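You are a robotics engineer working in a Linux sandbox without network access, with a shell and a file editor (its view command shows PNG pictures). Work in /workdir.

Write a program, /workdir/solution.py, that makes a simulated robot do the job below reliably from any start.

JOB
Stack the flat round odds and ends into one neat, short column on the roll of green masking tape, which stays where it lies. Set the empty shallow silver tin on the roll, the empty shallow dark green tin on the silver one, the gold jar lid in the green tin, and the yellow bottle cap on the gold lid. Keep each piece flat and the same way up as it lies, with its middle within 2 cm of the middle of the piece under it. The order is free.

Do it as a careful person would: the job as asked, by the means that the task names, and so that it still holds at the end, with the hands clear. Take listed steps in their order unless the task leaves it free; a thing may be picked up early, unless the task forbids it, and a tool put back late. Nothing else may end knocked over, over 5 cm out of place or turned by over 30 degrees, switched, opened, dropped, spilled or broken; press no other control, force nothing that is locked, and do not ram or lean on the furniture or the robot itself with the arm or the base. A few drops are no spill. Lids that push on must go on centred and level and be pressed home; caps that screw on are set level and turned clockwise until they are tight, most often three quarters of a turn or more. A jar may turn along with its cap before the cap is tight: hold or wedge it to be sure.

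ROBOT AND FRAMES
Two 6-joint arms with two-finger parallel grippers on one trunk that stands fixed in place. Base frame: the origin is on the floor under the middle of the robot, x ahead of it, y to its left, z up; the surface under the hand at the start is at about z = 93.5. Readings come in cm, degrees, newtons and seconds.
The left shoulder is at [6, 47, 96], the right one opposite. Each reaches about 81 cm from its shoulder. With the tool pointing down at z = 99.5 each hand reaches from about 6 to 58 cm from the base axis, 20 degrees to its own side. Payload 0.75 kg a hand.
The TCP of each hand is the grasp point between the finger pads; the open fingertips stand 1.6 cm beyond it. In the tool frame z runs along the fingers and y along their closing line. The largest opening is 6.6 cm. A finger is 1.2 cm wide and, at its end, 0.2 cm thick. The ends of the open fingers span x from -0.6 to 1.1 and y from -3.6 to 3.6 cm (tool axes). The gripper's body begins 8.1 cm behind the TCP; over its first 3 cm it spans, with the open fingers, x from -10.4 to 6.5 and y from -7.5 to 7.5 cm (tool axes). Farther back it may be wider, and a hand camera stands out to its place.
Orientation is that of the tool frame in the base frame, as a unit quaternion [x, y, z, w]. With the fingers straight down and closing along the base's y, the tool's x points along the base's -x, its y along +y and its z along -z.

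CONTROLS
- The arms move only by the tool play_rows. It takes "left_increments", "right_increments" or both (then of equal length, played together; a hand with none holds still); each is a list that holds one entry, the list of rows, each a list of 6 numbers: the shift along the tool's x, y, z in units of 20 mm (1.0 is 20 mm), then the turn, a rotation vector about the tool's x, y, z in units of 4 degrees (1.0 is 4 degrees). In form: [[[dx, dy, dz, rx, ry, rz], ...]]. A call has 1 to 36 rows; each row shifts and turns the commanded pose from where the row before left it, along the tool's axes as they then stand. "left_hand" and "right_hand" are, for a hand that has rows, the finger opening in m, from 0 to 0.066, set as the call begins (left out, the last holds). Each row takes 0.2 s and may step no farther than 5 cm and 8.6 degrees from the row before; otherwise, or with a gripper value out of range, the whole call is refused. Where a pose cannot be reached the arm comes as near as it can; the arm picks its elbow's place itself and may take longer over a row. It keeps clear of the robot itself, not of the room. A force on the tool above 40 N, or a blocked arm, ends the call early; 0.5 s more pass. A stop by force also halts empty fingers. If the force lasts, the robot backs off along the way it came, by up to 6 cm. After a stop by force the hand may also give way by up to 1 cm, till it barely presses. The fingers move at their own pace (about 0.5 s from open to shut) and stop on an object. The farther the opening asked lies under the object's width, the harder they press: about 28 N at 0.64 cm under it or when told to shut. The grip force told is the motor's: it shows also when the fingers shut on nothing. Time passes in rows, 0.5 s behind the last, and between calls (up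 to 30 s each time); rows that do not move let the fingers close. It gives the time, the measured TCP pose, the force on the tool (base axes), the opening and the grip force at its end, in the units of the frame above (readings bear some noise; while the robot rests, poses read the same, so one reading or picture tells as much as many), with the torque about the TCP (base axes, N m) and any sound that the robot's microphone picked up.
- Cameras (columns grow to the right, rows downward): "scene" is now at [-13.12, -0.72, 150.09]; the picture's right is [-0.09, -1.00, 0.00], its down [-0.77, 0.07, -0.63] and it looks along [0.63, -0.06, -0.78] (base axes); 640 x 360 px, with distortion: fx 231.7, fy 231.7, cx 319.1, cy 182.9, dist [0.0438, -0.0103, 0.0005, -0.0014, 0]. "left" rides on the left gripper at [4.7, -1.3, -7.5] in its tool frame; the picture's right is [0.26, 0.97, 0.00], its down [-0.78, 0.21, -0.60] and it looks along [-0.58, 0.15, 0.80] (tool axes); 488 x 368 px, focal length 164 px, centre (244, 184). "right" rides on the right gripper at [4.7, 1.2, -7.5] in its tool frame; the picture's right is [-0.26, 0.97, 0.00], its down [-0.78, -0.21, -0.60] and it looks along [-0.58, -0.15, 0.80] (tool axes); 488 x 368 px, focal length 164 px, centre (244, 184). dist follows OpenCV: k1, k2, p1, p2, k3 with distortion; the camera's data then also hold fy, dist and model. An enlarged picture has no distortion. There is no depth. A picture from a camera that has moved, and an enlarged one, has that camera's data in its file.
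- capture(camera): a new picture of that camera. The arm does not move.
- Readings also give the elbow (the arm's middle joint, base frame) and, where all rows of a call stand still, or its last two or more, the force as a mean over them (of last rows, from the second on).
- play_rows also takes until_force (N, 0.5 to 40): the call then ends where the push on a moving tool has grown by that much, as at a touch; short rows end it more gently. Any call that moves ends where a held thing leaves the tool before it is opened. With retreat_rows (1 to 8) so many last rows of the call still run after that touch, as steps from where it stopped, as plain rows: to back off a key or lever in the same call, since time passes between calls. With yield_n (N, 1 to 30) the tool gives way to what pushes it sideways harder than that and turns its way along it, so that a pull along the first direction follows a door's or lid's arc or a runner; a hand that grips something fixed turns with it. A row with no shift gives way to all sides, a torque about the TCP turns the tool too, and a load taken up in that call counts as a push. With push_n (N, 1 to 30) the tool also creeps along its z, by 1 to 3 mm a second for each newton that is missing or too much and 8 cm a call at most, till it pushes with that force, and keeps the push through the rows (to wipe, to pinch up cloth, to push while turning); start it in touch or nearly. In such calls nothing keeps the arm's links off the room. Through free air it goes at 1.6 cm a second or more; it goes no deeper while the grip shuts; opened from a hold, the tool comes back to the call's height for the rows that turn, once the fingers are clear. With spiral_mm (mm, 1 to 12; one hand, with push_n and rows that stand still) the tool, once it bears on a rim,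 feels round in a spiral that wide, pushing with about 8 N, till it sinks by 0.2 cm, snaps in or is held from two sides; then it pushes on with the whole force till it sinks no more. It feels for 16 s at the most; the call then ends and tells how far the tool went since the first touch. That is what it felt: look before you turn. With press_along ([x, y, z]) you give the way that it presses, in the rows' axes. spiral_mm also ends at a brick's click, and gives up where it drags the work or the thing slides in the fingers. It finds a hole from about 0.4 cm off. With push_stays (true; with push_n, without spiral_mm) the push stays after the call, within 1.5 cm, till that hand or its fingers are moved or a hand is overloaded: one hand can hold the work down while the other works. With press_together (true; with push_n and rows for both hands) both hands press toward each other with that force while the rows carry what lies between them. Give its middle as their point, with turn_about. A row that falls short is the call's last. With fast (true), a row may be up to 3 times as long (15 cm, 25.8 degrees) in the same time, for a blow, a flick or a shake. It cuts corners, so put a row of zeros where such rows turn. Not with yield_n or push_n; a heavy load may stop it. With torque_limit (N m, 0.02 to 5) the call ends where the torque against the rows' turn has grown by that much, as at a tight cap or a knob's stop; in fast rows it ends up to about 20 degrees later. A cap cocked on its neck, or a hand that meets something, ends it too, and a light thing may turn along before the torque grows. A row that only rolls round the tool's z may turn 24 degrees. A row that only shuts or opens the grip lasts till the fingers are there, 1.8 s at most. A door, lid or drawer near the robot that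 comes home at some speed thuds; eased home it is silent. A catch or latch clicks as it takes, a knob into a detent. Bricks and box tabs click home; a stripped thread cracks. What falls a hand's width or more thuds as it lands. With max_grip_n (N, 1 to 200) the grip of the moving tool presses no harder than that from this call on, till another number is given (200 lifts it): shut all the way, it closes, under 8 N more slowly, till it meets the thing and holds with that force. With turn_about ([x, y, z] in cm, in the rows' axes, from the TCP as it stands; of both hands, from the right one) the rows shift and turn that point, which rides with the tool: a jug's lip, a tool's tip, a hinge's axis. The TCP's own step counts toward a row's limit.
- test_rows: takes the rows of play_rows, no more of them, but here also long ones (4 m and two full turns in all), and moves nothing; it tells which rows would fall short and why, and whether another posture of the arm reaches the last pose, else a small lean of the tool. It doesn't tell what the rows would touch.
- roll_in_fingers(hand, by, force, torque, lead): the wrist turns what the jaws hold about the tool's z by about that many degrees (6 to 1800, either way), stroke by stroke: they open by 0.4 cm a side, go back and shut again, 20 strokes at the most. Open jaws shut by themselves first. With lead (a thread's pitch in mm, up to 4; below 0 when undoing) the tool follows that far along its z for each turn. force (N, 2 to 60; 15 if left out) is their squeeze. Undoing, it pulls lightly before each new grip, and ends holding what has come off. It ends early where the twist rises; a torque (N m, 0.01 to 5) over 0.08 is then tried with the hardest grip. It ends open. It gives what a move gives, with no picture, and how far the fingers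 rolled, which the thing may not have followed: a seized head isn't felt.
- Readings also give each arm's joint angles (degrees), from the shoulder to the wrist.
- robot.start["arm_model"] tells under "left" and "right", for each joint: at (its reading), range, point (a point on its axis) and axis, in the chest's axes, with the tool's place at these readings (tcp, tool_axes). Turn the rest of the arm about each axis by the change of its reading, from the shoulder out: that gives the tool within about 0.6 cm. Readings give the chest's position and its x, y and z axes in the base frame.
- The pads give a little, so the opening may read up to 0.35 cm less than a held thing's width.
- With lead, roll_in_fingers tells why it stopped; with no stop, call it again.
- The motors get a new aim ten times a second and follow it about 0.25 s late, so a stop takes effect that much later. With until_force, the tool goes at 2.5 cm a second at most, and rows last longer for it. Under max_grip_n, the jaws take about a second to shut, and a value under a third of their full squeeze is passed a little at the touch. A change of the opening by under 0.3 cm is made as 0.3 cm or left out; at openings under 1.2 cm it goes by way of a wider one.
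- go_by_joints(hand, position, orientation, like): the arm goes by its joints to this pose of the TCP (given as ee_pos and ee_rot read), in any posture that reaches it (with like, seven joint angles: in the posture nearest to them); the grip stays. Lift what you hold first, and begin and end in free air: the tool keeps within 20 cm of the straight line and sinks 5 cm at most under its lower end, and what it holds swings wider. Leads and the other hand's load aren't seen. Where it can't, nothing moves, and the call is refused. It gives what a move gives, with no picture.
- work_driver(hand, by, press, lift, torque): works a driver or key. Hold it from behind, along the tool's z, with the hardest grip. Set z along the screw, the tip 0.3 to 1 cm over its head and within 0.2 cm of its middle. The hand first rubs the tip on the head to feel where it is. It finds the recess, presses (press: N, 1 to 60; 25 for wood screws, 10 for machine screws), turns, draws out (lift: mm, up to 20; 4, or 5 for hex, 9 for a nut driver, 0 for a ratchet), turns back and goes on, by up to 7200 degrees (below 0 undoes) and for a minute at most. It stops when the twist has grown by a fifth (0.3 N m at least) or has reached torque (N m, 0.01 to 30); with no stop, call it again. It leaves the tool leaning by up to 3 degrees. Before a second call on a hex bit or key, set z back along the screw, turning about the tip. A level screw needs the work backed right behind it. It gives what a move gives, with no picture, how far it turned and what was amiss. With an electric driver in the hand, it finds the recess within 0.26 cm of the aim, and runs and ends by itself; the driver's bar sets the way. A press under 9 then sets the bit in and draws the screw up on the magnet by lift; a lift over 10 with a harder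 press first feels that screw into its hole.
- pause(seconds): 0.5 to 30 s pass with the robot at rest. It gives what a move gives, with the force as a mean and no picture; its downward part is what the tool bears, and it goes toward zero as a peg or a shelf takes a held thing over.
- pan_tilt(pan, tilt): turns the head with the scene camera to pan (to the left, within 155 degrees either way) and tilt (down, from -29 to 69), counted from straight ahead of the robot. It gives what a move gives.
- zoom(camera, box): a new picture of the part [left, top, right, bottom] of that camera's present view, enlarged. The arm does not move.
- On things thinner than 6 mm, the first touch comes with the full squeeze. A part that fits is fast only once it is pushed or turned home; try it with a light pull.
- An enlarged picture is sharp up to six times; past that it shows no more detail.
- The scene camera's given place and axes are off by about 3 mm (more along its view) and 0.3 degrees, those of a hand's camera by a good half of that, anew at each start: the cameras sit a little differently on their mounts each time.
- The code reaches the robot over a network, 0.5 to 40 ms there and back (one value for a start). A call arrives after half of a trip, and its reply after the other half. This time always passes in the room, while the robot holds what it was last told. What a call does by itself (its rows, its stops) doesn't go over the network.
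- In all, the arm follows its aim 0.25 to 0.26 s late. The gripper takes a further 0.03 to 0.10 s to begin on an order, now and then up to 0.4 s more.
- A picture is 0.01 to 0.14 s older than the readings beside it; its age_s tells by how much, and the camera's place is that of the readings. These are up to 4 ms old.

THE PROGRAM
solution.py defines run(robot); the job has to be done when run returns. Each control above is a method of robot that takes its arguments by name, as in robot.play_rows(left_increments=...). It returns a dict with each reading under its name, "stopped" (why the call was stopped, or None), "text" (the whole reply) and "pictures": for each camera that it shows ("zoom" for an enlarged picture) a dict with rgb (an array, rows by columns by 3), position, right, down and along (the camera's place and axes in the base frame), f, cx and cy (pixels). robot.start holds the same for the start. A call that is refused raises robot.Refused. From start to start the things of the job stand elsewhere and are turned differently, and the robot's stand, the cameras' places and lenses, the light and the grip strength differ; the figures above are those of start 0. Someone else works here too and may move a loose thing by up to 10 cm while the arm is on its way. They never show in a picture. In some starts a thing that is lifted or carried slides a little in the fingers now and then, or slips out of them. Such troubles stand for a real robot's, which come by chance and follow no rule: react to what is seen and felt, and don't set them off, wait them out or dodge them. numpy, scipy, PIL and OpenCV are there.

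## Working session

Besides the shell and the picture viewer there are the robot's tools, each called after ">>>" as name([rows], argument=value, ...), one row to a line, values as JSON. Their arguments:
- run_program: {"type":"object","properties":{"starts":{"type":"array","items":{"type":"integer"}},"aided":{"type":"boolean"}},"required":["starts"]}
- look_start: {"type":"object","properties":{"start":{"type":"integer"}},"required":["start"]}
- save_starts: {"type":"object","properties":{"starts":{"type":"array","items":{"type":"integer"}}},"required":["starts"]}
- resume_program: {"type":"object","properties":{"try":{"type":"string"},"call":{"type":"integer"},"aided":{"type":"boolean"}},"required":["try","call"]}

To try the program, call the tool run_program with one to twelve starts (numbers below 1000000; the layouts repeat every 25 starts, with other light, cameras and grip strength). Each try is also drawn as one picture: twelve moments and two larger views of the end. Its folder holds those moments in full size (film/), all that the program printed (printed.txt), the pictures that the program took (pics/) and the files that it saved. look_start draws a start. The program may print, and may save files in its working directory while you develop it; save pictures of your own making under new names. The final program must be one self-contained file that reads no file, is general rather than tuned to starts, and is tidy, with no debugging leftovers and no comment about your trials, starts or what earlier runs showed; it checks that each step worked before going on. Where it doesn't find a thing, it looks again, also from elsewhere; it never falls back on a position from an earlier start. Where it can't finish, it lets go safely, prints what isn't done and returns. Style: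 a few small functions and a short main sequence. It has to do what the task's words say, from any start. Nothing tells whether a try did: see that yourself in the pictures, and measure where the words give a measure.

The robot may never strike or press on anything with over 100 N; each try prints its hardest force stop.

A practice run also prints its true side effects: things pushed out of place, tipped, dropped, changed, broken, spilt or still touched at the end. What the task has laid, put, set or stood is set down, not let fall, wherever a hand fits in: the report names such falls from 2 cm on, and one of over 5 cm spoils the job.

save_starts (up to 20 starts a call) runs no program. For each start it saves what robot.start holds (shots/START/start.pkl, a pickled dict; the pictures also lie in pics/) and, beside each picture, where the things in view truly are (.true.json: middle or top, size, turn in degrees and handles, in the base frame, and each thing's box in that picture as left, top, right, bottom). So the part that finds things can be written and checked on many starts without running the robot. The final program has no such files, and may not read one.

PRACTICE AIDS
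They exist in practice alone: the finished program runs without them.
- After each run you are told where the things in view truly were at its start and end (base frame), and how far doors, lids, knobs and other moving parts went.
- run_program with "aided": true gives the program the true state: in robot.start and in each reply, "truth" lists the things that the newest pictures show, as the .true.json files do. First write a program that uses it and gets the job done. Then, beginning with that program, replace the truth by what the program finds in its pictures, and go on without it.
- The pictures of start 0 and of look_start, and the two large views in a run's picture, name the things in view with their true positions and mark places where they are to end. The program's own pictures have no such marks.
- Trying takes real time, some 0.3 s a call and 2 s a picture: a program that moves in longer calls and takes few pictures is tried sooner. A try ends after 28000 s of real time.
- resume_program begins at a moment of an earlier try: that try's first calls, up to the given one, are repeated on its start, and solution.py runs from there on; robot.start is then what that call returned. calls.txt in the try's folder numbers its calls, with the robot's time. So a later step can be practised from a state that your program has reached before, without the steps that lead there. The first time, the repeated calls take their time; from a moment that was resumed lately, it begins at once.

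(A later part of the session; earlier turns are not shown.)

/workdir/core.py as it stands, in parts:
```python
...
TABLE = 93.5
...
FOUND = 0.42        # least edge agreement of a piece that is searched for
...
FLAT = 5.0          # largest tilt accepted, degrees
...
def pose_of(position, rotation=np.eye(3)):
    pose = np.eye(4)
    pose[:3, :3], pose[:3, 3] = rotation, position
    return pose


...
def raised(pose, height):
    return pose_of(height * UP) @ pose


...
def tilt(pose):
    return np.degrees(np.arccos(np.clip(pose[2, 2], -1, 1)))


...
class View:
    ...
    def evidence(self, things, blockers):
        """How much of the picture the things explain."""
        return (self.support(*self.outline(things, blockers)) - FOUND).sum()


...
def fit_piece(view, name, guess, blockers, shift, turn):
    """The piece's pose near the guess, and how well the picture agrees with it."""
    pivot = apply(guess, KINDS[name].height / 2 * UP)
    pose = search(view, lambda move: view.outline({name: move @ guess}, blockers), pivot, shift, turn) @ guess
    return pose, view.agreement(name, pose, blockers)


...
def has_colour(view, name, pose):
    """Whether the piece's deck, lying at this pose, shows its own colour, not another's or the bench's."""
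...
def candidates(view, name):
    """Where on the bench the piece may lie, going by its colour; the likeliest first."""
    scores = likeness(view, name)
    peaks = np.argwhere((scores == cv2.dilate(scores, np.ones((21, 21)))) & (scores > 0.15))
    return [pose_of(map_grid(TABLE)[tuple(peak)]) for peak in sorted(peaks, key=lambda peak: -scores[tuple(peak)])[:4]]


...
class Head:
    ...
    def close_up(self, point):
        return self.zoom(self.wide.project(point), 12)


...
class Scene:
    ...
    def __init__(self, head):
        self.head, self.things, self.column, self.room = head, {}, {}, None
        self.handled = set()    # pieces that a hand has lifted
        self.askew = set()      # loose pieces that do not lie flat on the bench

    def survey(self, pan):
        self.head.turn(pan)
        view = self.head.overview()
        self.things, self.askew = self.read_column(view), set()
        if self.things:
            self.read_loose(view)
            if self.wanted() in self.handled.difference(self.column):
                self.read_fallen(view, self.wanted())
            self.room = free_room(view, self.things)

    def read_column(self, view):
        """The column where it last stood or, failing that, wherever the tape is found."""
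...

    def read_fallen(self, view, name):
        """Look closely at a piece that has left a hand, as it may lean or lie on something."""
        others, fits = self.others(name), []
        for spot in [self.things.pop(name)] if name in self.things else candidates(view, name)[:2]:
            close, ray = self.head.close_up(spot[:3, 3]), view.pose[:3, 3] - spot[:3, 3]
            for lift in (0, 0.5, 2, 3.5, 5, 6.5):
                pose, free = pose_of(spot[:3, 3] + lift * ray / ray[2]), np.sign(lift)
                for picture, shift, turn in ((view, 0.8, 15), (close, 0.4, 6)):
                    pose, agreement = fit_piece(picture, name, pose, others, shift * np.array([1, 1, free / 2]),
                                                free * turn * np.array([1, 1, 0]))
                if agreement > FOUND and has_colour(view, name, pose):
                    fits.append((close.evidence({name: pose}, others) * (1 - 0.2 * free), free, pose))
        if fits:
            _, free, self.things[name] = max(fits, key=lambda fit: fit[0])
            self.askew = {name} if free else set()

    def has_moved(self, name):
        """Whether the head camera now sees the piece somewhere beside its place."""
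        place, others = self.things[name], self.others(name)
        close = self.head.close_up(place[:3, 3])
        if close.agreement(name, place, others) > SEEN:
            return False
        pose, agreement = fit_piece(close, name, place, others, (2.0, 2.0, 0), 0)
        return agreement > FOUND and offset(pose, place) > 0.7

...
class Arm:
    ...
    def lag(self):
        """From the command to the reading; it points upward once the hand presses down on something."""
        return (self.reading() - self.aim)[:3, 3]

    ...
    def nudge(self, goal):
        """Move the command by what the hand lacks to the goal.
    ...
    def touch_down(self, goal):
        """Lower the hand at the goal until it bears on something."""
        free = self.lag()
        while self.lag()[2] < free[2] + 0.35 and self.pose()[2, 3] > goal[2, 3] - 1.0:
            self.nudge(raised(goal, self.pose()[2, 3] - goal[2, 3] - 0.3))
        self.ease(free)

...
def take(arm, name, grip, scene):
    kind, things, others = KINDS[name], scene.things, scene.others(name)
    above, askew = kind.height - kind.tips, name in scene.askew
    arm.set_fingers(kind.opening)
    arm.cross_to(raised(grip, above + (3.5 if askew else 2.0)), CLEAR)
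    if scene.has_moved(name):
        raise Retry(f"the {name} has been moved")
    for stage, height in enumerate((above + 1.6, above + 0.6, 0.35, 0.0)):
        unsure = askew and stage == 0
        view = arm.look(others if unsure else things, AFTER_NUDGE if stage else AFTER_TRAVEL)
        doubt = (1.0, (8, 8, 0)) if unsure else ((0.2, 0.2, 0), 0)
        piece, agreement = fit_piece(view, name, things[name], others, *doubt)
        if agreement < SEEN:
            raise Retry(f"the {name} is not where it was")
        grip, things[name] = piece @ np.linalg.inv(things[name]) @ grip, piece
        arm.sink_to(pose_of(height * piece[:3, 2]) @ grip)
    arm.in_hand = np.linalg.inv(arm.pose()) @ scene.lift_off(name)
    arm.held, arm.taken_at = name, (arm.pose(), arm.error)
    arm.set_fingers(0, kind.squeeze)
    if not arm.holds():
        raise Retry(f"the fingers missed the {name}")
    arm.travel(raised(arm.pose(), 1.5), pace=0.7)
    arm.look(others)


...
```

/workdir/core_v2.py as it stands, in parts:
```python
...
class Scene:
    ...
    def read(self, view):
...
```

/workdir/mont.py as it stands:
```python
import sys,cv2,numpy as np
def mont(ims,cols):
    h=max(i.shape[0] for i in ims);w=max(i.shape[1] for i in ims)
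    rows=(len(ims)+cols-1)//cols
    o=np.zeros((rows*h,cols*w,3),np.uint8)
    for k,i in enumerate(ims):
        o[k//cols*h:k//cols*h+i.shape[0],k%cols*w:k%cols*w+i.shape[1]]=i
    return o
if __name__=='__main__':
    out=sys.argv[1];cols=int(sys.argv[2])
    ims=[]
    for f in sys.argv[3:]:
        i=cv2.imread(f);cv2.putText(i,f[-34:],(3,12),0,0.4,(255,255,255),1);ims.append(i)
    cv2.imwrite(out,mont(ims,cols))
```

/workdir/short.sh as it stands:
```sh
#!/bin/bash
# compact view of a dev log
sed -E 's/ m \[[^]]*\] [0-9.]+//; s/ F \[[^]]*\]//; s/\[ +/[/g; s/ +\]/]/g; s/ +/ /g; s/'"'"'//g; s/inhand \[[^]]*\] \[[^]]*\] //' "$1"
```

```bash
cd /workdir && cat > brief.sh <<'EOF'
#!/bin/bash
# plans, surveys, faults of a dev log; truth only for pieces that are tilted or raised oddly
for d in "$@"; do echo "== $d"; ./short.sh $d/dev.txt | grep -E "^(PLAN|survey|RETRY|FAULT| truth| from above| STOP| SOUND| colour|Traceback|.*Error)" | sed -E 's/tape \[[^]]*\] t0 //; s/ take .* goal/ goal/; s/ 93.5\] t0/]/g; s/tape: \([^)]*\),? ?//; s/[a-z]+: \(\[[^]]* 94\.[125]\], 0\),? ?//g' | cut -c1-230; done
EOF
chmod +x brief.sh; ./brief.sh runs/014_start0 runs/014_start4 runs/014_start5 runs/014_start1
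```

```text
== runs/014_start0
survey#7 stacked 1 wants silver tin askew 0.74 silver [39.94 30.84] 0.63 green [34.46 -17.65] 0.74 lid [38.52 13.2] 0.73 cap [38.53 -2.99] 0.76
 truth {}
PLAN silver tin left cost 3 goal [47.69 5.17 96.]
FAULT (drop, silver, tape, (-2, 5.5, 3.0))
RETRY slipped
survey#36 stacked 1 wants silver tin askew {silver tin} 0.69 green [34.48 -17.64] 0.74 lid [37.88 13.25] 0.66 cap [38.53 -2.99] 0.76 silver [44.38 11.06 95.98] t28 0.75
 truth {silver: ([44.2, 11.4, 96.3], 27), }
PLAN silver tin left cost 9 goal [47.75 5.04 96.]
survey#71 stacked 2 wants green tin askew 0.76 silver [47.8 5.09 96.] t1 0.51 green [34.46 -17.65] 0.73 lid [37.57 13.41] 0.74 cap [38.53 -2.99] 0.76
 truth {silver: ([47.1, 4.9, 97.0], 0), }
PLAN green tin right cost 29 goal [47.8 5.09 98.]
 colour silver tin False [-0.74 -0.49 -0.05] [5.27 0.45 6.31 4.88]
survey#106 stacked 3 wants jar lid askew 0.75 silver [47.64 5.14 96.] t0 0.52 green [48.14 5.16 98.] t2 0.71 lid [37.57 13.41] 0.74 cap [38.54 -2.99] 0.76
 truth {silver: ([47.1, 5.0, 97.0], 0), green: ([47.4, 5.1, 99.0], 0), }
PLAN jar lid left cost 5 goal [48.14 5.16 98.4]
FAULT (drop, lid, green, (0.5, 2.8, 2.6))
RETRY slipped
 colour silver tin False [-1.02 -0.46 -0.03] [5.13 0.44 6.17 5.24]
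survey#135 stacked 3 wants jar lid askew {jar lid} 0.75 silver [47.66 5.16 96.] t0 0.55 green [48.1 5.08 98.] t1 0.66 cap [38.54 -2.98] 0.76 lid [48.6 8.02 100.26] t1 0.64
 truth {silver: ([47.1, 5.0, 97.0], 0), green: ([47.4, 5.1, 99.0], 0), lid: ([48.2, 7.9, 100.7], 0), }
PLAN jar lid left cost 15 goal [48.1 5.08 98.4]
 colour green tin False [-0.89 0.02 0.56] [8.82 5.25 1.36 2.97]
survey#175 stacked 4 wants bottle cap askew 0.74 silver [47.55 5.18 96.] t0 0.51 green [48.17 5.28 98.] t0 0.57 lid [48.42 5.03 98.4] t2 0.64 cap [38.54 -2.98] 0.76
 truth {silver: ([47.1, 5.0, 97.0], 0), green: ([47.4, 5.2, 99.0], 0), lid: ([47.6, 4.9, 99.1], 0), }
PLAN bottle cap left cost 8 goal [48.42 5.03 99.9]
 colour green tin False [-0.86 0.05 0.57] [9.06 5.45 1.15 2.88]
survey#212 stacked 5 wants None askew 0.73 silver [47.51 5.19 96.] t0 0.52 green [48.15 5.24 98.] t0 0.58 lid [48.32 4.96 98.4] t0 0.61 cap [48.34 4.93 99.9] t1 0.72
 truth {silver: ([47.0, 5.0, 97.0], 0), green: ([47.3, 5.1, 99.0], 0), lid: ([47.5, 4.8, 99.1], 0), cap: ([47.5, 4.8, 100.5], 0)}
== runs/014_start4
survey#7 stacked 1 wants silver tin askew 0.76 silver [44.65 18.58] 0.66 green [27.16 -18.67] 0.76 lid [33.15 7.8] 0.76 cap [33.14 -8.18] 0.77
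 truth {}
PLAN silver tin left cost 4 goal [42.22 -0.22 96.]
survey#43 stacked 2 wants green tin askew 0.78 silver [42.16 -0.19 96.] t1 0.62 green [27.16 -18.67] 0.75 lid [33.14 7.8] 0.78 cap [33.13 -8.19] 0.78
 truth {silver: ([42.1, 0.0, 97.0], 0), }
PLAN green tin right cost 10 goal [42.16 -0.19 98.]
FAULT (drop, green, cap, (1.5, 1, 3.0))
RETRY slipped
survey#73 stacked 2 wants green tin askew {green tin} 0.76 silver [42.17 -0.18 96.] t1 0.62 lid [33.16 7.8] 0.76 green [34.07 -7.15 95.72] t17 0.62
 truth {silver: ([42.1, 0.0, 97.0], 0), green: ([35.1, -7.0, 95.6], 16), }
PLAN green tin right cost 5 goal [42.17 -0.18 98.]
 colour silver tin False [-0.71 -0.47 -0.05] [5.06 0.42 6.16 4.75]
survey#108 stacked 3 wants jar lid askew 0.78 silver [42.11 -0.22 96.] t0 0.58 green [42.31 -0.11 98.] t1 0.69 lid [33.16 7.79] 0.76 cap [30.58 -10.15] 0.80
 truth {silver: ([42.1, 0.0, 97.0], 0), green: ([42.2, 0.1, 99.0], 0), }
PLAN jar lid left cost 5 goal [42.31 -0.11 98.4]
 colour silver tin False [-0.78 0.09 0.53] [8.73 5.37 0.95 2.71]
 colour green tin False [-0.78 0.08 0.53] [8.72 5.35 0.94 2.7]
survey#147 stacked 4 wants bottle cap askew 0.78 silver [42.11 -0.21 96.] t0 0.57 green [42.34 -0.19 98.] t0 0.64 lid [42.25 -0.5 98.4] t1 0.78 cap [30.58 -10.14] 0.80
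 truth {silver: ([42.1, 0.0, 97.0], 0), green: ([42.2, 0.0, 99.0], 0), lid: ([42.1, -0.3, 99.1], 0), }
PLAN bottle cap right cost 11 goal [42.25 -0.5 99.9]
FAULT (drop, cap, lid, (-2.5, 1.5, 2.0))
RETRY slipped
 colour silver tin False [-0.64 0.06 0.66] [10.11 6.03 0.52 2.12]
 colour green tin False [-0.63 0.06 0.68] [10.39 6.18 0.51 2.07]
survey#175 stacked 5 wants bottle cap askew 0.77 silver [42.11 -0.21 96.] t0 0.57 green [42.33 -0.19 98.] t0 0.64 lid [42.26 -0.53 98.4] t0 0.70 cap [39.77 1.41 99.9] t1 0.77
 truth {silver: ([42.1, 0.0, 97.0], 0), green: ([42.2, 0.0, 99.0], 0), lid: ([42.1, -0.3, 99.1], 0), cap: ([39.6, 1.5, 100.6], 2)}
PLAN bottle cap right cost 131 goal [42.26 -0.53 99.9]
 colour silver tin False [-0.8 0.05 0.63] [9.82 5.83 0.96 2.63]
 colour green tin False [-0.82 0.05 0.61] [9.59 5.71 1.01 2.71]
 colour jar lid False [-0.46 0.07 1.14] [15.98 9.16 2.07 1.47]
survey#211 stacked 5 wants None askew 0.78 silver [42.1 -0.21 96.] t0 0.59 green [42.4 -0.18 98.] t0 0.62 lid [42.52 -0.55 98.4] t0 0.68 cap [42.51 -0.54 99.9] t1 0.69
 truth {silver: ([42.1, 0.0, 97.0], 0), green: ([42.3, 0.0, 99.0], 0), lid: ([42.4, -0.4, 99.1], 0), cap: ([42.3, -0.4, 100.5], 0)}
== runs/014_start5
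survey#7 stacked 1 wants silver tin askew 0.77 silver [34.44 42.87] 0.64 green [30.82 -3.51] 0.75 lid [33.04 23.18] 0.77 cap [33.08 7.12] 0.78
 truth {}
PLAN silver tin left cost 0 goal [42.16 15.17 96.]
FAULT (abort, silver)
RETRY abort
 colour silver tin False [-0.3 -0. -0.03] [2.18 3.12 2.77 2.44]
survey#42 stacked 1 wants silver tin askew 0.77 green [30.81 -3.5] 0.75 lid [33.05 23.18] 0.76 cap [33.08 7.13] 0.78 silver [34.43 42.94] 0.61
 truth {}
PLAN silver tin left cost 0 goal [42.16 15.17 96.]
survey#74 stacked 2 wants green tin askew 0.78 silver [42.48 15.23 96.] t1 0.52 green [30.81 -3.51] 0.75 lid [33.04 23.17] 0.76 cap [33.09 7.13] 0.79
 truth {silver: ([42.4, 15.1, 97.0], 0), }
PLAN green tin left cost 6 goal [42.48 15.23 98.]
FAULT (off, green, -1.5, 1.8)
 colour silver tin False [-0.72 -0.47 -0.05] [5.05 0.4 6.18 4.78]
survey#110 stacked 3 wants green tin askew 0.75 silver [42.57 15.26 96.] t0 0.62 green [40.88 17.06 98.] t1 0.67 lid [33.06 23.18] 0.76 cap [33.09 7.13] 0.79
 truth {silver: ([42.4, 15.1, 97.0], 0), green: ([40.8, 16.9, 99.0], 0), }
PLAN green tin left cost 0 goal [42.57 15.26 98.]
 colour silver tin False [-0.74 -0.48 -0.05] [5.17 0.42 6.25 4.84]
survey#145 stacked 3 wants jar lid askew 0.77 silver [42.65 15.25 96.] t0 0.63 green [42.9 15.55 98.] t1 0.66 lid [33.05 23.18] 0.77 cap [33.07 7.13] 0.77
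 truth {silver: ([42.4, 15.1, 97.0], 0), green: ([42.8, 15.4, 99.0], 0), }
PLAN jar lid left cost 0 goal [42.9 15.55 98.4]
FAULT (abort, lid)
RETRY abort
 colour silver tin False [-0.73 -0.48 -0.05] [5.19 0.43 6.26 4.84]
survey#179 stacked 3 wants jar lid askew {jar lid} 0.78 silver [42.65 15.25 96.] t0 0.65 green [42.9 15.55 98.] t1 0.69 cap [33.08 7.12] 0.77 lid [32.67 23.01 94.] t1 0.79
 truth {silver: ([42.4, 15.1, 97.0], 0), green: ([42.8, 15.4, 99.0], 0), }
PLAN jar lid left cost 0 goal [42.9 15.55 98.4]
 colour silver tin False [-0.82 0.04 0.54] [8.72 5.27 1.09 2.75]
 colour green tin False [-0.81 0.03 0.53] [8.48 5.12 1.15 2.75]
survey#216 stacked 4 wants bottle cap askew 0.79 silver [42.65 15.24 96.] t0 0.63 green [42.96 15.61 98.] t0 0.60 lid [43.37 15.29 98.4] t2 0.72 cap [33.08 7.14] 0.76
 truth {silver: ([42.4, 15.1, 97.0], 0), green: ([42.8, 15.4, 99.0], 0), lid: ([43.2, 15.1, 99.1], 0), }
PLAN bottle cap left cost 1 goal [43.37 15.29 99.9]
FAULT (drop, cap, tape, (-6, 2, 6))
RETRY slipped
 colour silver tin False [-0.82 0.04 0.54] [8.75 5.28 1.09 2.76]
 colour green tin False [-0.82 0.02 0.52] [8.45 5.1 1.19 2.77]
survey#247 stacked 4 wants bottle cap askew 0.79 silver [42.65 15.24 96.] t0 0.65 green [42.96 15.61 98.] t0 0.60 lid [43.37 15.29 98.4] t2 0.71 cap [33.3 17.77] 0.66
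 truth {silver: ([42.4, 15.1, 97.0], 0), green: ([42.8, 15.4, 99.0], 0), lid: ([43.2, 15.1, 99.1], 0), cap: ([33.0, 17.5, 94.1], 180)}
PLAN bottle cap left cost 2 goal [43.37 15.29 99.9]
 colour silver tin False [-0.87 0.06 0.59] [9.39 5.63 1.13 2.9]
 colour green tin False [-0.88 0.06 0.56] [9.03 5.45 1.18 2.95]
survey#283 stacked 5 wants bottle cap askew 0.78 silver [42.65 15.24 96.] t0 0.64 green [42.96 15.64 98.] t0 0.61 lid [43.24 15.29 98.4] t0 0.65 cap [43.1 15.1 99.9] t5 0.68
 truth {silver: ([42.5, 15.1, 97.0], 0), green: ([42.8, 15.4, 99.0], 0), lid: ([43.1, 15.1, 99.1], 0), cap: ([42.7, 14.9, 100.5], 180)}
PLAN bottle cap left cost 0 goal [43.24 15.29 99.9]
 colour silver tin False [-1.12 -0.32 0.08] [4.21 1.33 4.88 4.76]
 colour green tin False [-0.9 0.07 0.56] [9.08 5.49 1.23 3.03]
survey#320 stacked 5 wants None askew 0.77 silver [42.61 15.27 96.] t0 0.66 green [42.94 15.75 98.] t0 0.63 lid [43.05 15.32 98.4] t0 0.64 cap [42.86 15.29 99.9] t4 0.67
 truth {silver: ([42.4, 15.1, 97.0], 0), green: ([42.7, 15.6, 99.0], 0), lid: ([42.8, 15.1, 99.1], 0), cap: ([42.5, 15.1, 100.5], 180)}
== runs/014_start1
survey#7 stacked 1 wants silver tin askew 0.77 silver [38.92 40.25] 0.69 green [33.21 -5.86] 0.73 lid [37.34 22.53] 0.76
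 truth {}
PLAN silver tin left cost 1 goal [46.36 14.65 96.]
RETRY the silver tin has been moved
survey#17 stacked 1 wants silver tin askew 0.77 silver [34.47 44.19] 0.69 green [33.22 -5.85] 0.72 lid [37.32 22.51] 0.76
 truth {}
PLAN silver tin left cost 1 goal [46.36 14.65 96.]
FAULT (off, silver, -1.5, -1.7, 1)
survey#51 stacked 2 wants green tin askew 0.78 silver [44.68 12.99 96.] t1 0.63 green [33.21 -5.86] 0.73 lid [37.32 22.5] 0.77
 truth {silver: ([45.4, 13.3, 97.0], 0), }
PLAN green tin left cost 7 goal [44.68 12.99 98.]
 colour silver tin False [-0.72 -0.46 -0.05] [4.91 0.35 6.07 4.72]
survey#91 stacked 3 wants silver tin askew 0.78 silver [44.7 12.96 96.] t0 0.62 green [44.5 12.83 98.] t0 0.70 lid [37.32 22.52] 0.77
 truth {silver: ([45.3, 13.3, 97.0], 0), green: ([45.2, 13.2, 99.0], 0), }
PLAN green tin left cost 37 goal [37. -3. 93.5]
 colour green tin False [-0.4 -0.11 -0.14] [0.41 2.45 3.6 2.95]
survey#128 stacked 2 wants silver tin askew 0.78 silver [44.59 12.92 96.] t1 0.60 green [37.64 -3.75] 0.73 lid [37.31 22.51] 0.76
 truth {silver: ([45.3, 13.3, 97.0], 0), }
PLAN silver tin left cost 5 goal [46.34 14.6 96.]
 colour green tin False [-0.44 -0.11 -0.15] [0.49 2.41 3.65 3.02]
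survey#167 stacked 2 wants green tin askew 0.70 silver [46.17 14.51 96.] t0 0.64 lid [37.33 22.53] 0.78 green [37.66 -3.74] 0.74
 truth {silver: ([47.0, 14.9, 97.0], 0), }
PLAN green tin left cost 6 goal [46.17 14.51 98.]
 colour silver tin False [-0.73 -0.46 -0.05] [4.92 0.35 6.08 4.72]
survey#203 stacked 3 wants jar lid askew 0.70 silver [46.2 14.53 96.] t0 0.58 green [46.19 14.6 98.] t0 0.73 lid [37.33 22.53] 0.77
 truth {silver: ([47.0, 14.9, 97.0], 0), green: ([46.9, 15.0, 99.0], 0), }
PLAN jar lid left cost 0 goal [46.19 14.6 98.4]
 colour silver tin False [-0.84 0.07 0.54] [8.77 5.34 1.09 2.85]
 colour green tin False [-0.85 0.05 0.53] [8.64 5.23 1.16 2.86]
survey#241 stacked 4 wants bottle cap askew 0.69 silver [46.19 14.54 96.] t0 0.58 green [46.15 14.67 98.] t0 0.72 lid [46.22 14.68 98.4] t0 0.81
 truth {silver: ([47.0, 14.9, 97.0], 0), green: ([46.9, 15.0, 99.0], 0), lid: ([46.9, 15.0, 99.1], 0), }
 colour silver tin False [-0.83 0.05 0.54] [8.76 5.31 1.07 2.79]
 colour green tin False [-0.82 0.04 0.52] [8.45 5.13 1.15 2.8]
survey#246 stacked 4 wants bottle cap askew 0.69 silver [46.34 14.54 96.] t0 0.56 green [46.34 14.64 98.] t0 0.69 lid [46.41 14.67 98.4] t1 0.79
 truth {silver: ([47.0, 14.9, 97.0], 0), green: ([46.9, 15.0, 99.0], 0), lid: ([46.9, 15.0, 99.1], 0), }
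 colour silver tin False [-0.84 0.06 0.56] [9.05 5.46 1.07 2.82]
 colour green tin False [-0.84 0.05 0.53] [8.65 5.24 1.13 2.83]
survey#251 stacked 4 wants bottle cap askew 0.67 silver [46.11 14.57 96.] t0 0.55 green [46.05 14.7 98.] t0 0.70 lid [46.11 14.71 98.4] t0 0.81
 truth {silver: ([47.0, 14.9, 97.0], 0), green: ([46.9, 15.0, 99.0], 0), lid: ([46.9, 15.0, 99.1], 0), }
 from above {tape: array([46.28, 14.67, 93.5]), silver tin: array([46.11, 14.57, 96.]), green tin: array([46.05, 14.7 , 98.]), jar lid: array([46.11, 14.71, 98.4]), bottle cap: array([36.91, 7.08, 93.5])}
PLAN bottle cap left cost 21 goal [46.11 14.71 99.9]
 colour silver tin False [-0.81 0.04 0.59] [9.29 5.56 1.02 2.71]
 colour green tin False [-0.83 0.02 0.56] [8.86 5.28 1.2 2.77]
survey#292 stacked 5 wants None askew 0.71 silver [46.21 14.54 96.] t0 0.60 green [46.4 15.28 98.] t0 0.69 lid [46.43 15.29 98.4] t0 0.79 cap [46.62 15.17 99.9] t2 0.74
 truth {silver: ([47.0, 14.9, 97.0], 0), green: ([47.2, 15.6, 99.0], 0), lid: ([47.2, 15.7, 99.1], 0), cap: ([47.3, 15.5, 100.5], 0)}
```

```bash
cd /workdir && ./short.sh runs/014_start1/dev.txt | tail -32 | cut -c1-200 | head -28; python3 - <<'EOF'
import cv2, numpy as np
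from mont import mont
import pickle
ims=[]
for d,ns in (('runs/014_start5',(247,283,320)),('runs/014_start0',(36,135)),('runs/014_start4',(73,))):
    R={r['n']:r for r in pickle.load(open(d+'/rec.pkl','rb'))}
    for n in ns:
        im=cv2.imread(f'{d}/d{n:03d}.jpg'); h,w=im.shape[:2]; ims.append(im[h//2-200:h//2+200,w//2-240:w//2+240])
cv2.imwrite('view/f.png',mont(ims,3))
EOF
```

```text
 look#259 E [0.85 -0.53 -0.] [-1.02 1.57 3.23] {tape: 0.77, silver: 0.5, green: 0.76, lid: 0.66, cap: 0.75} 
 nudge#260 [-0.29 -0.15 -2.93] -> err [-0.14 0.05 0.23] [-0.46 -0.14 -0.47] lag [0.13 0.06 -0.34]
 nudge#261 [0.14 -0.05 -0.23] -> err [-0.06 0.08 -0.11] [-0.13 -0.13 0.06] lag [0.07 0.15 -0.45]
 look#262 E [0.87 -0.55 -0.01] [-1.84 1.19 3.35] {tape: 0.79, silver: 0.29, green: 0.54, lid: 0.31, cap: 0.74} 
 nudge#263 [0.08 -0.09 -0.9] -> err [-0.03 -0.14 0.07] [0.09 -0.5 0.06] lag [0.04 0.01 -0.4]
 look#264 E [0.89 -0.57 -0.01] [-1.97 1.13 3.28] {tape: 0.77, silver: 0.52, green: 0.3, lid: 0.12, cap: 0.69} 
 nudge#265 [0.05 0.14 -1.21] -> err [-0. -0.11 0.08] [-0.22 0.04 0.24] lag [0.04 -0.1 -0.32]
 look#266 E [0.88 -0.57 -0.] [-1.99 0.46 3.38] {tape: 0.77, silver: 0.46, green: 0.09, cap: 0.68} 
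 nudge#267 [0. 0.12 -0.42] -> err [-0.11 0.03 -0.03] [-0.19 -0.19 -0.36] lag [-0.07 -0.08 -0.36]
 fingers#268 [0 12] -> 3.1 10.4 moved [0.05 0.2 -0.18]
 travel#269 goal [36.91 7.22 96.86] err [-0.14 0.14 0.49] lag [-0.04 0.02 -2.62] stretch 8.6
 look#270 E [0.85 -0.51 -0.01] [-1.49 1.76 3.39] {tape: 0.8, silver: 0.4, green: 0.51, lid: 0.3, cap: 0.74} HELD [36.77 7.39 95.58] tilt 5.1 w 3.1 true ([38.0, 7.2, 96.1], 0)
 travel#271 goal [46.01 14.75 103.38] err [-0.19 0.11 1.17] lag [0.25 -0.24 -1.99] stretch 6.4
 look#273 E [0.6 -0.69 -0.01] [-2.24 0.59 3.73] {tape: 0.7, silver: 0.55, green: 0.59, lid: 0.56, cap: 0.54} HELD [46.43 14.43 102.48] tilt 7.7 w 3.1 true ([47.1, 14.8, 103.3], 6)
 nudge#274 [-0.07 0.35 -1.14] -> err [-0.14 0.04 0.44] [-1.13 -2.05 0.28] lag [-0.06 -0.05 -0.56]
 nudge#275 [0.14 -0.04 -0.44] -> err [0.03 0.05 0.24] [-1.43 -2.01 -0.36] lag [-0.03 -0.01 -0.32]
 nudge#276 [-0.03 -0.05 -0.24] -> err [0.06 0.03 -0.18] [-1.06 -1.48 0.11] lag [0.03 0.02 -0.51]
 look#277 E [0.63 -0.64 0.08] [-2.32 0.94 3.73] {tape: 0.69, silver: 0.44, green: 0.54, lid: 0.59, cap: 0.73} HELD [45.88 14.89 101.36] tilt 2.8 w 3.1 true ([46.9, 15.2, 101.8], 5)
 nudge#278 [0.17 -0.24 -0.95] -> err [0.1 0.06 -0.05] [-0.24 0.13 -0.19] lag [0.12 0.08 -0.52]
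 look#279 E [0.59 -0.69 0.11] [-2.55 0.94 3.75] {tape: 0.66, silver: 0.48, green: 0.59, lid: 0.6, cap: 0.76} HELD [46.19 14.71 100.4] tilt 0.5 w 3.1 true ([47.2, 15.0, 100.9], 4)
 nudge#280 [-0.08 -0.01 -0.3] -> err [0.03 0.01 0.02] [-0.18 -0.19 0.49] lag [0.15 0.1 -0.5]
 nudge#281 [-0.03 -0.01 -0.3] -> err [0.03 0.01 0.3] [-0.16 -0.21 0.27] lag [0.18 0.11 -0.2]
 nudge#282 [-0.03 -0.01 -0.3] -> err [0.04 -0. 0.27] [-0.19 -0.33 0.14] lag [0.22 0.1 0.07]
 ease#283 moved [-0.12 0.08 0.04] lag [0. 0.15 -0.48]
 fingers#284 [4.7] -> 4.72 0.0 moved [-0.07 -0.09 0.03]
 travel#285 goal [45.99 14.71 104.25] err [-0.25 0.15 0.53] lag [0.24 -0.22 -2.62] stretch 5.6
 travel#286 goal [45.74 14.86 106.5] err [-0.18 0.18 0.52] lag [0.42 -0.27 -2.6] stretch 4.7
 colour silver tin False [-0.81 0.04 0.59] [9.29 5.56 1.02 2.71]
```

View /workdir/view/f.png

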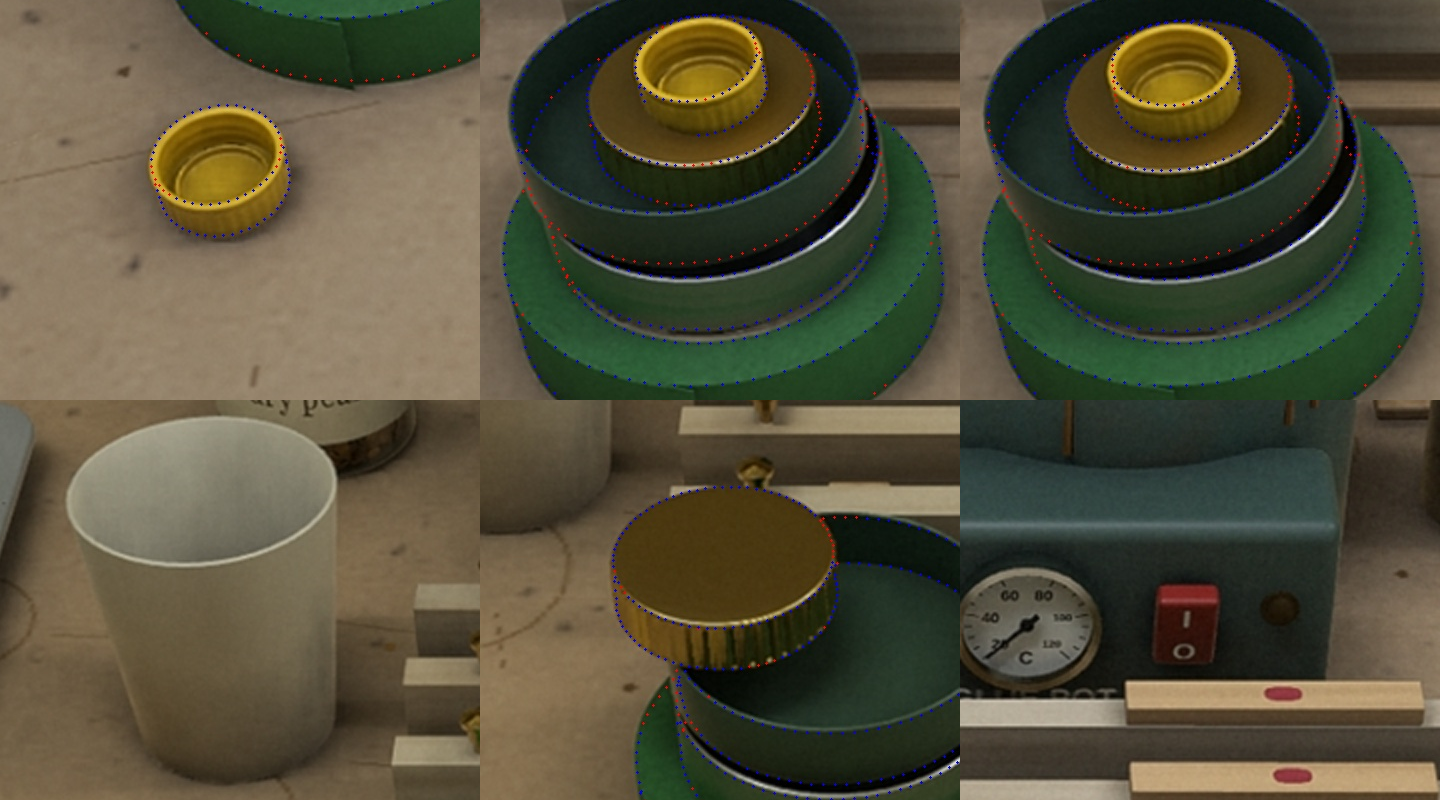

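```bash
cd /workdir && python3 - <<'EOF'
s = open('core.py').read()
def rep(a, b):
    global s
    assert s.count(a) == 1, (s.count(a), a)
    s = s.replace(a, b)
def between(a, b): return s[s.index(a):s.index(b)]
rep(between('    def read_fallen(', '    def has_moved('), '''    def read_fallen(self, view, name):
        """Look closely at a piece that has left a hand, as it may lean or lie on something."""
        others, fits = self.others(name), []
        for spot in [self.things[name]] if name in self.things else candidates(view, name)[:2]:
            close, ray = self.head.close_up(spot[:3, 3]), view.pose[:3, 3] - spot[:3, 3]
            for lift in (0, 1.5, 3, 4.5, 6):
                guess = pose_of(spot[:3, 3] + lift * ray / ray[2])
                guess, _ = fit_piece(view, name, guess, others, (0.8, 0.8, 0.4), (15, 15, 0))
                pose, agreement = fit_piece(close, name, guess, others, 0.4, (6, 6, 0))
                if agreement > FOUND and has_colour(view, name, pose):
                    fits.append((close.evidence({name: pose}, others), pose))
        pose = max(fits, key=lambda fit: fit[0])[1] if fits else None
        if fits and (name not in self.things or tilt(pose) > FLAT or pose[2, 3] > TABLE + 1):
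            self.things[name], self.askew = pose, name

''')
rep("        self.askew = set()      # loose pieces that do not lie flat on the bench\n", "        self.askew = None       # a loose piece that does not lie flat on the bench\n")
rep("self.read_column(view), set()", "self.read_column(view), None")
rep("name in scene.askew", "name == scene.askew")
rep('''        """Lower the hand at the goal until it bears on something."""
        free = self.lag()
        while self.lag()[2] < free[2] + 0.35 and self.pose()[2, 3] > goal[2, 3] - 1.0:
            self.nudge(raised(goal, self.pose()[2, 3] - goal[2, 3] - 0.3))
''', '''        """Lower the hand to the goal, and on until it bears on something."""
        free = self.lag()
        self.nudge(goal)
        while self.lag()[2] < free[2] + 0.2 and self.pose()[2, 3] > goal[2, 3] - 1.0:
            self.nudge(raised(goal, self.pose()[2, 3] - goal[2, 3] - 0.25))
''')
open('core.py', 'w').write(s)
EOF
cat core.py tail.py > solution.py; python3 -c "import solution"; rm -f dev.txt
```

```text
(no output)
```

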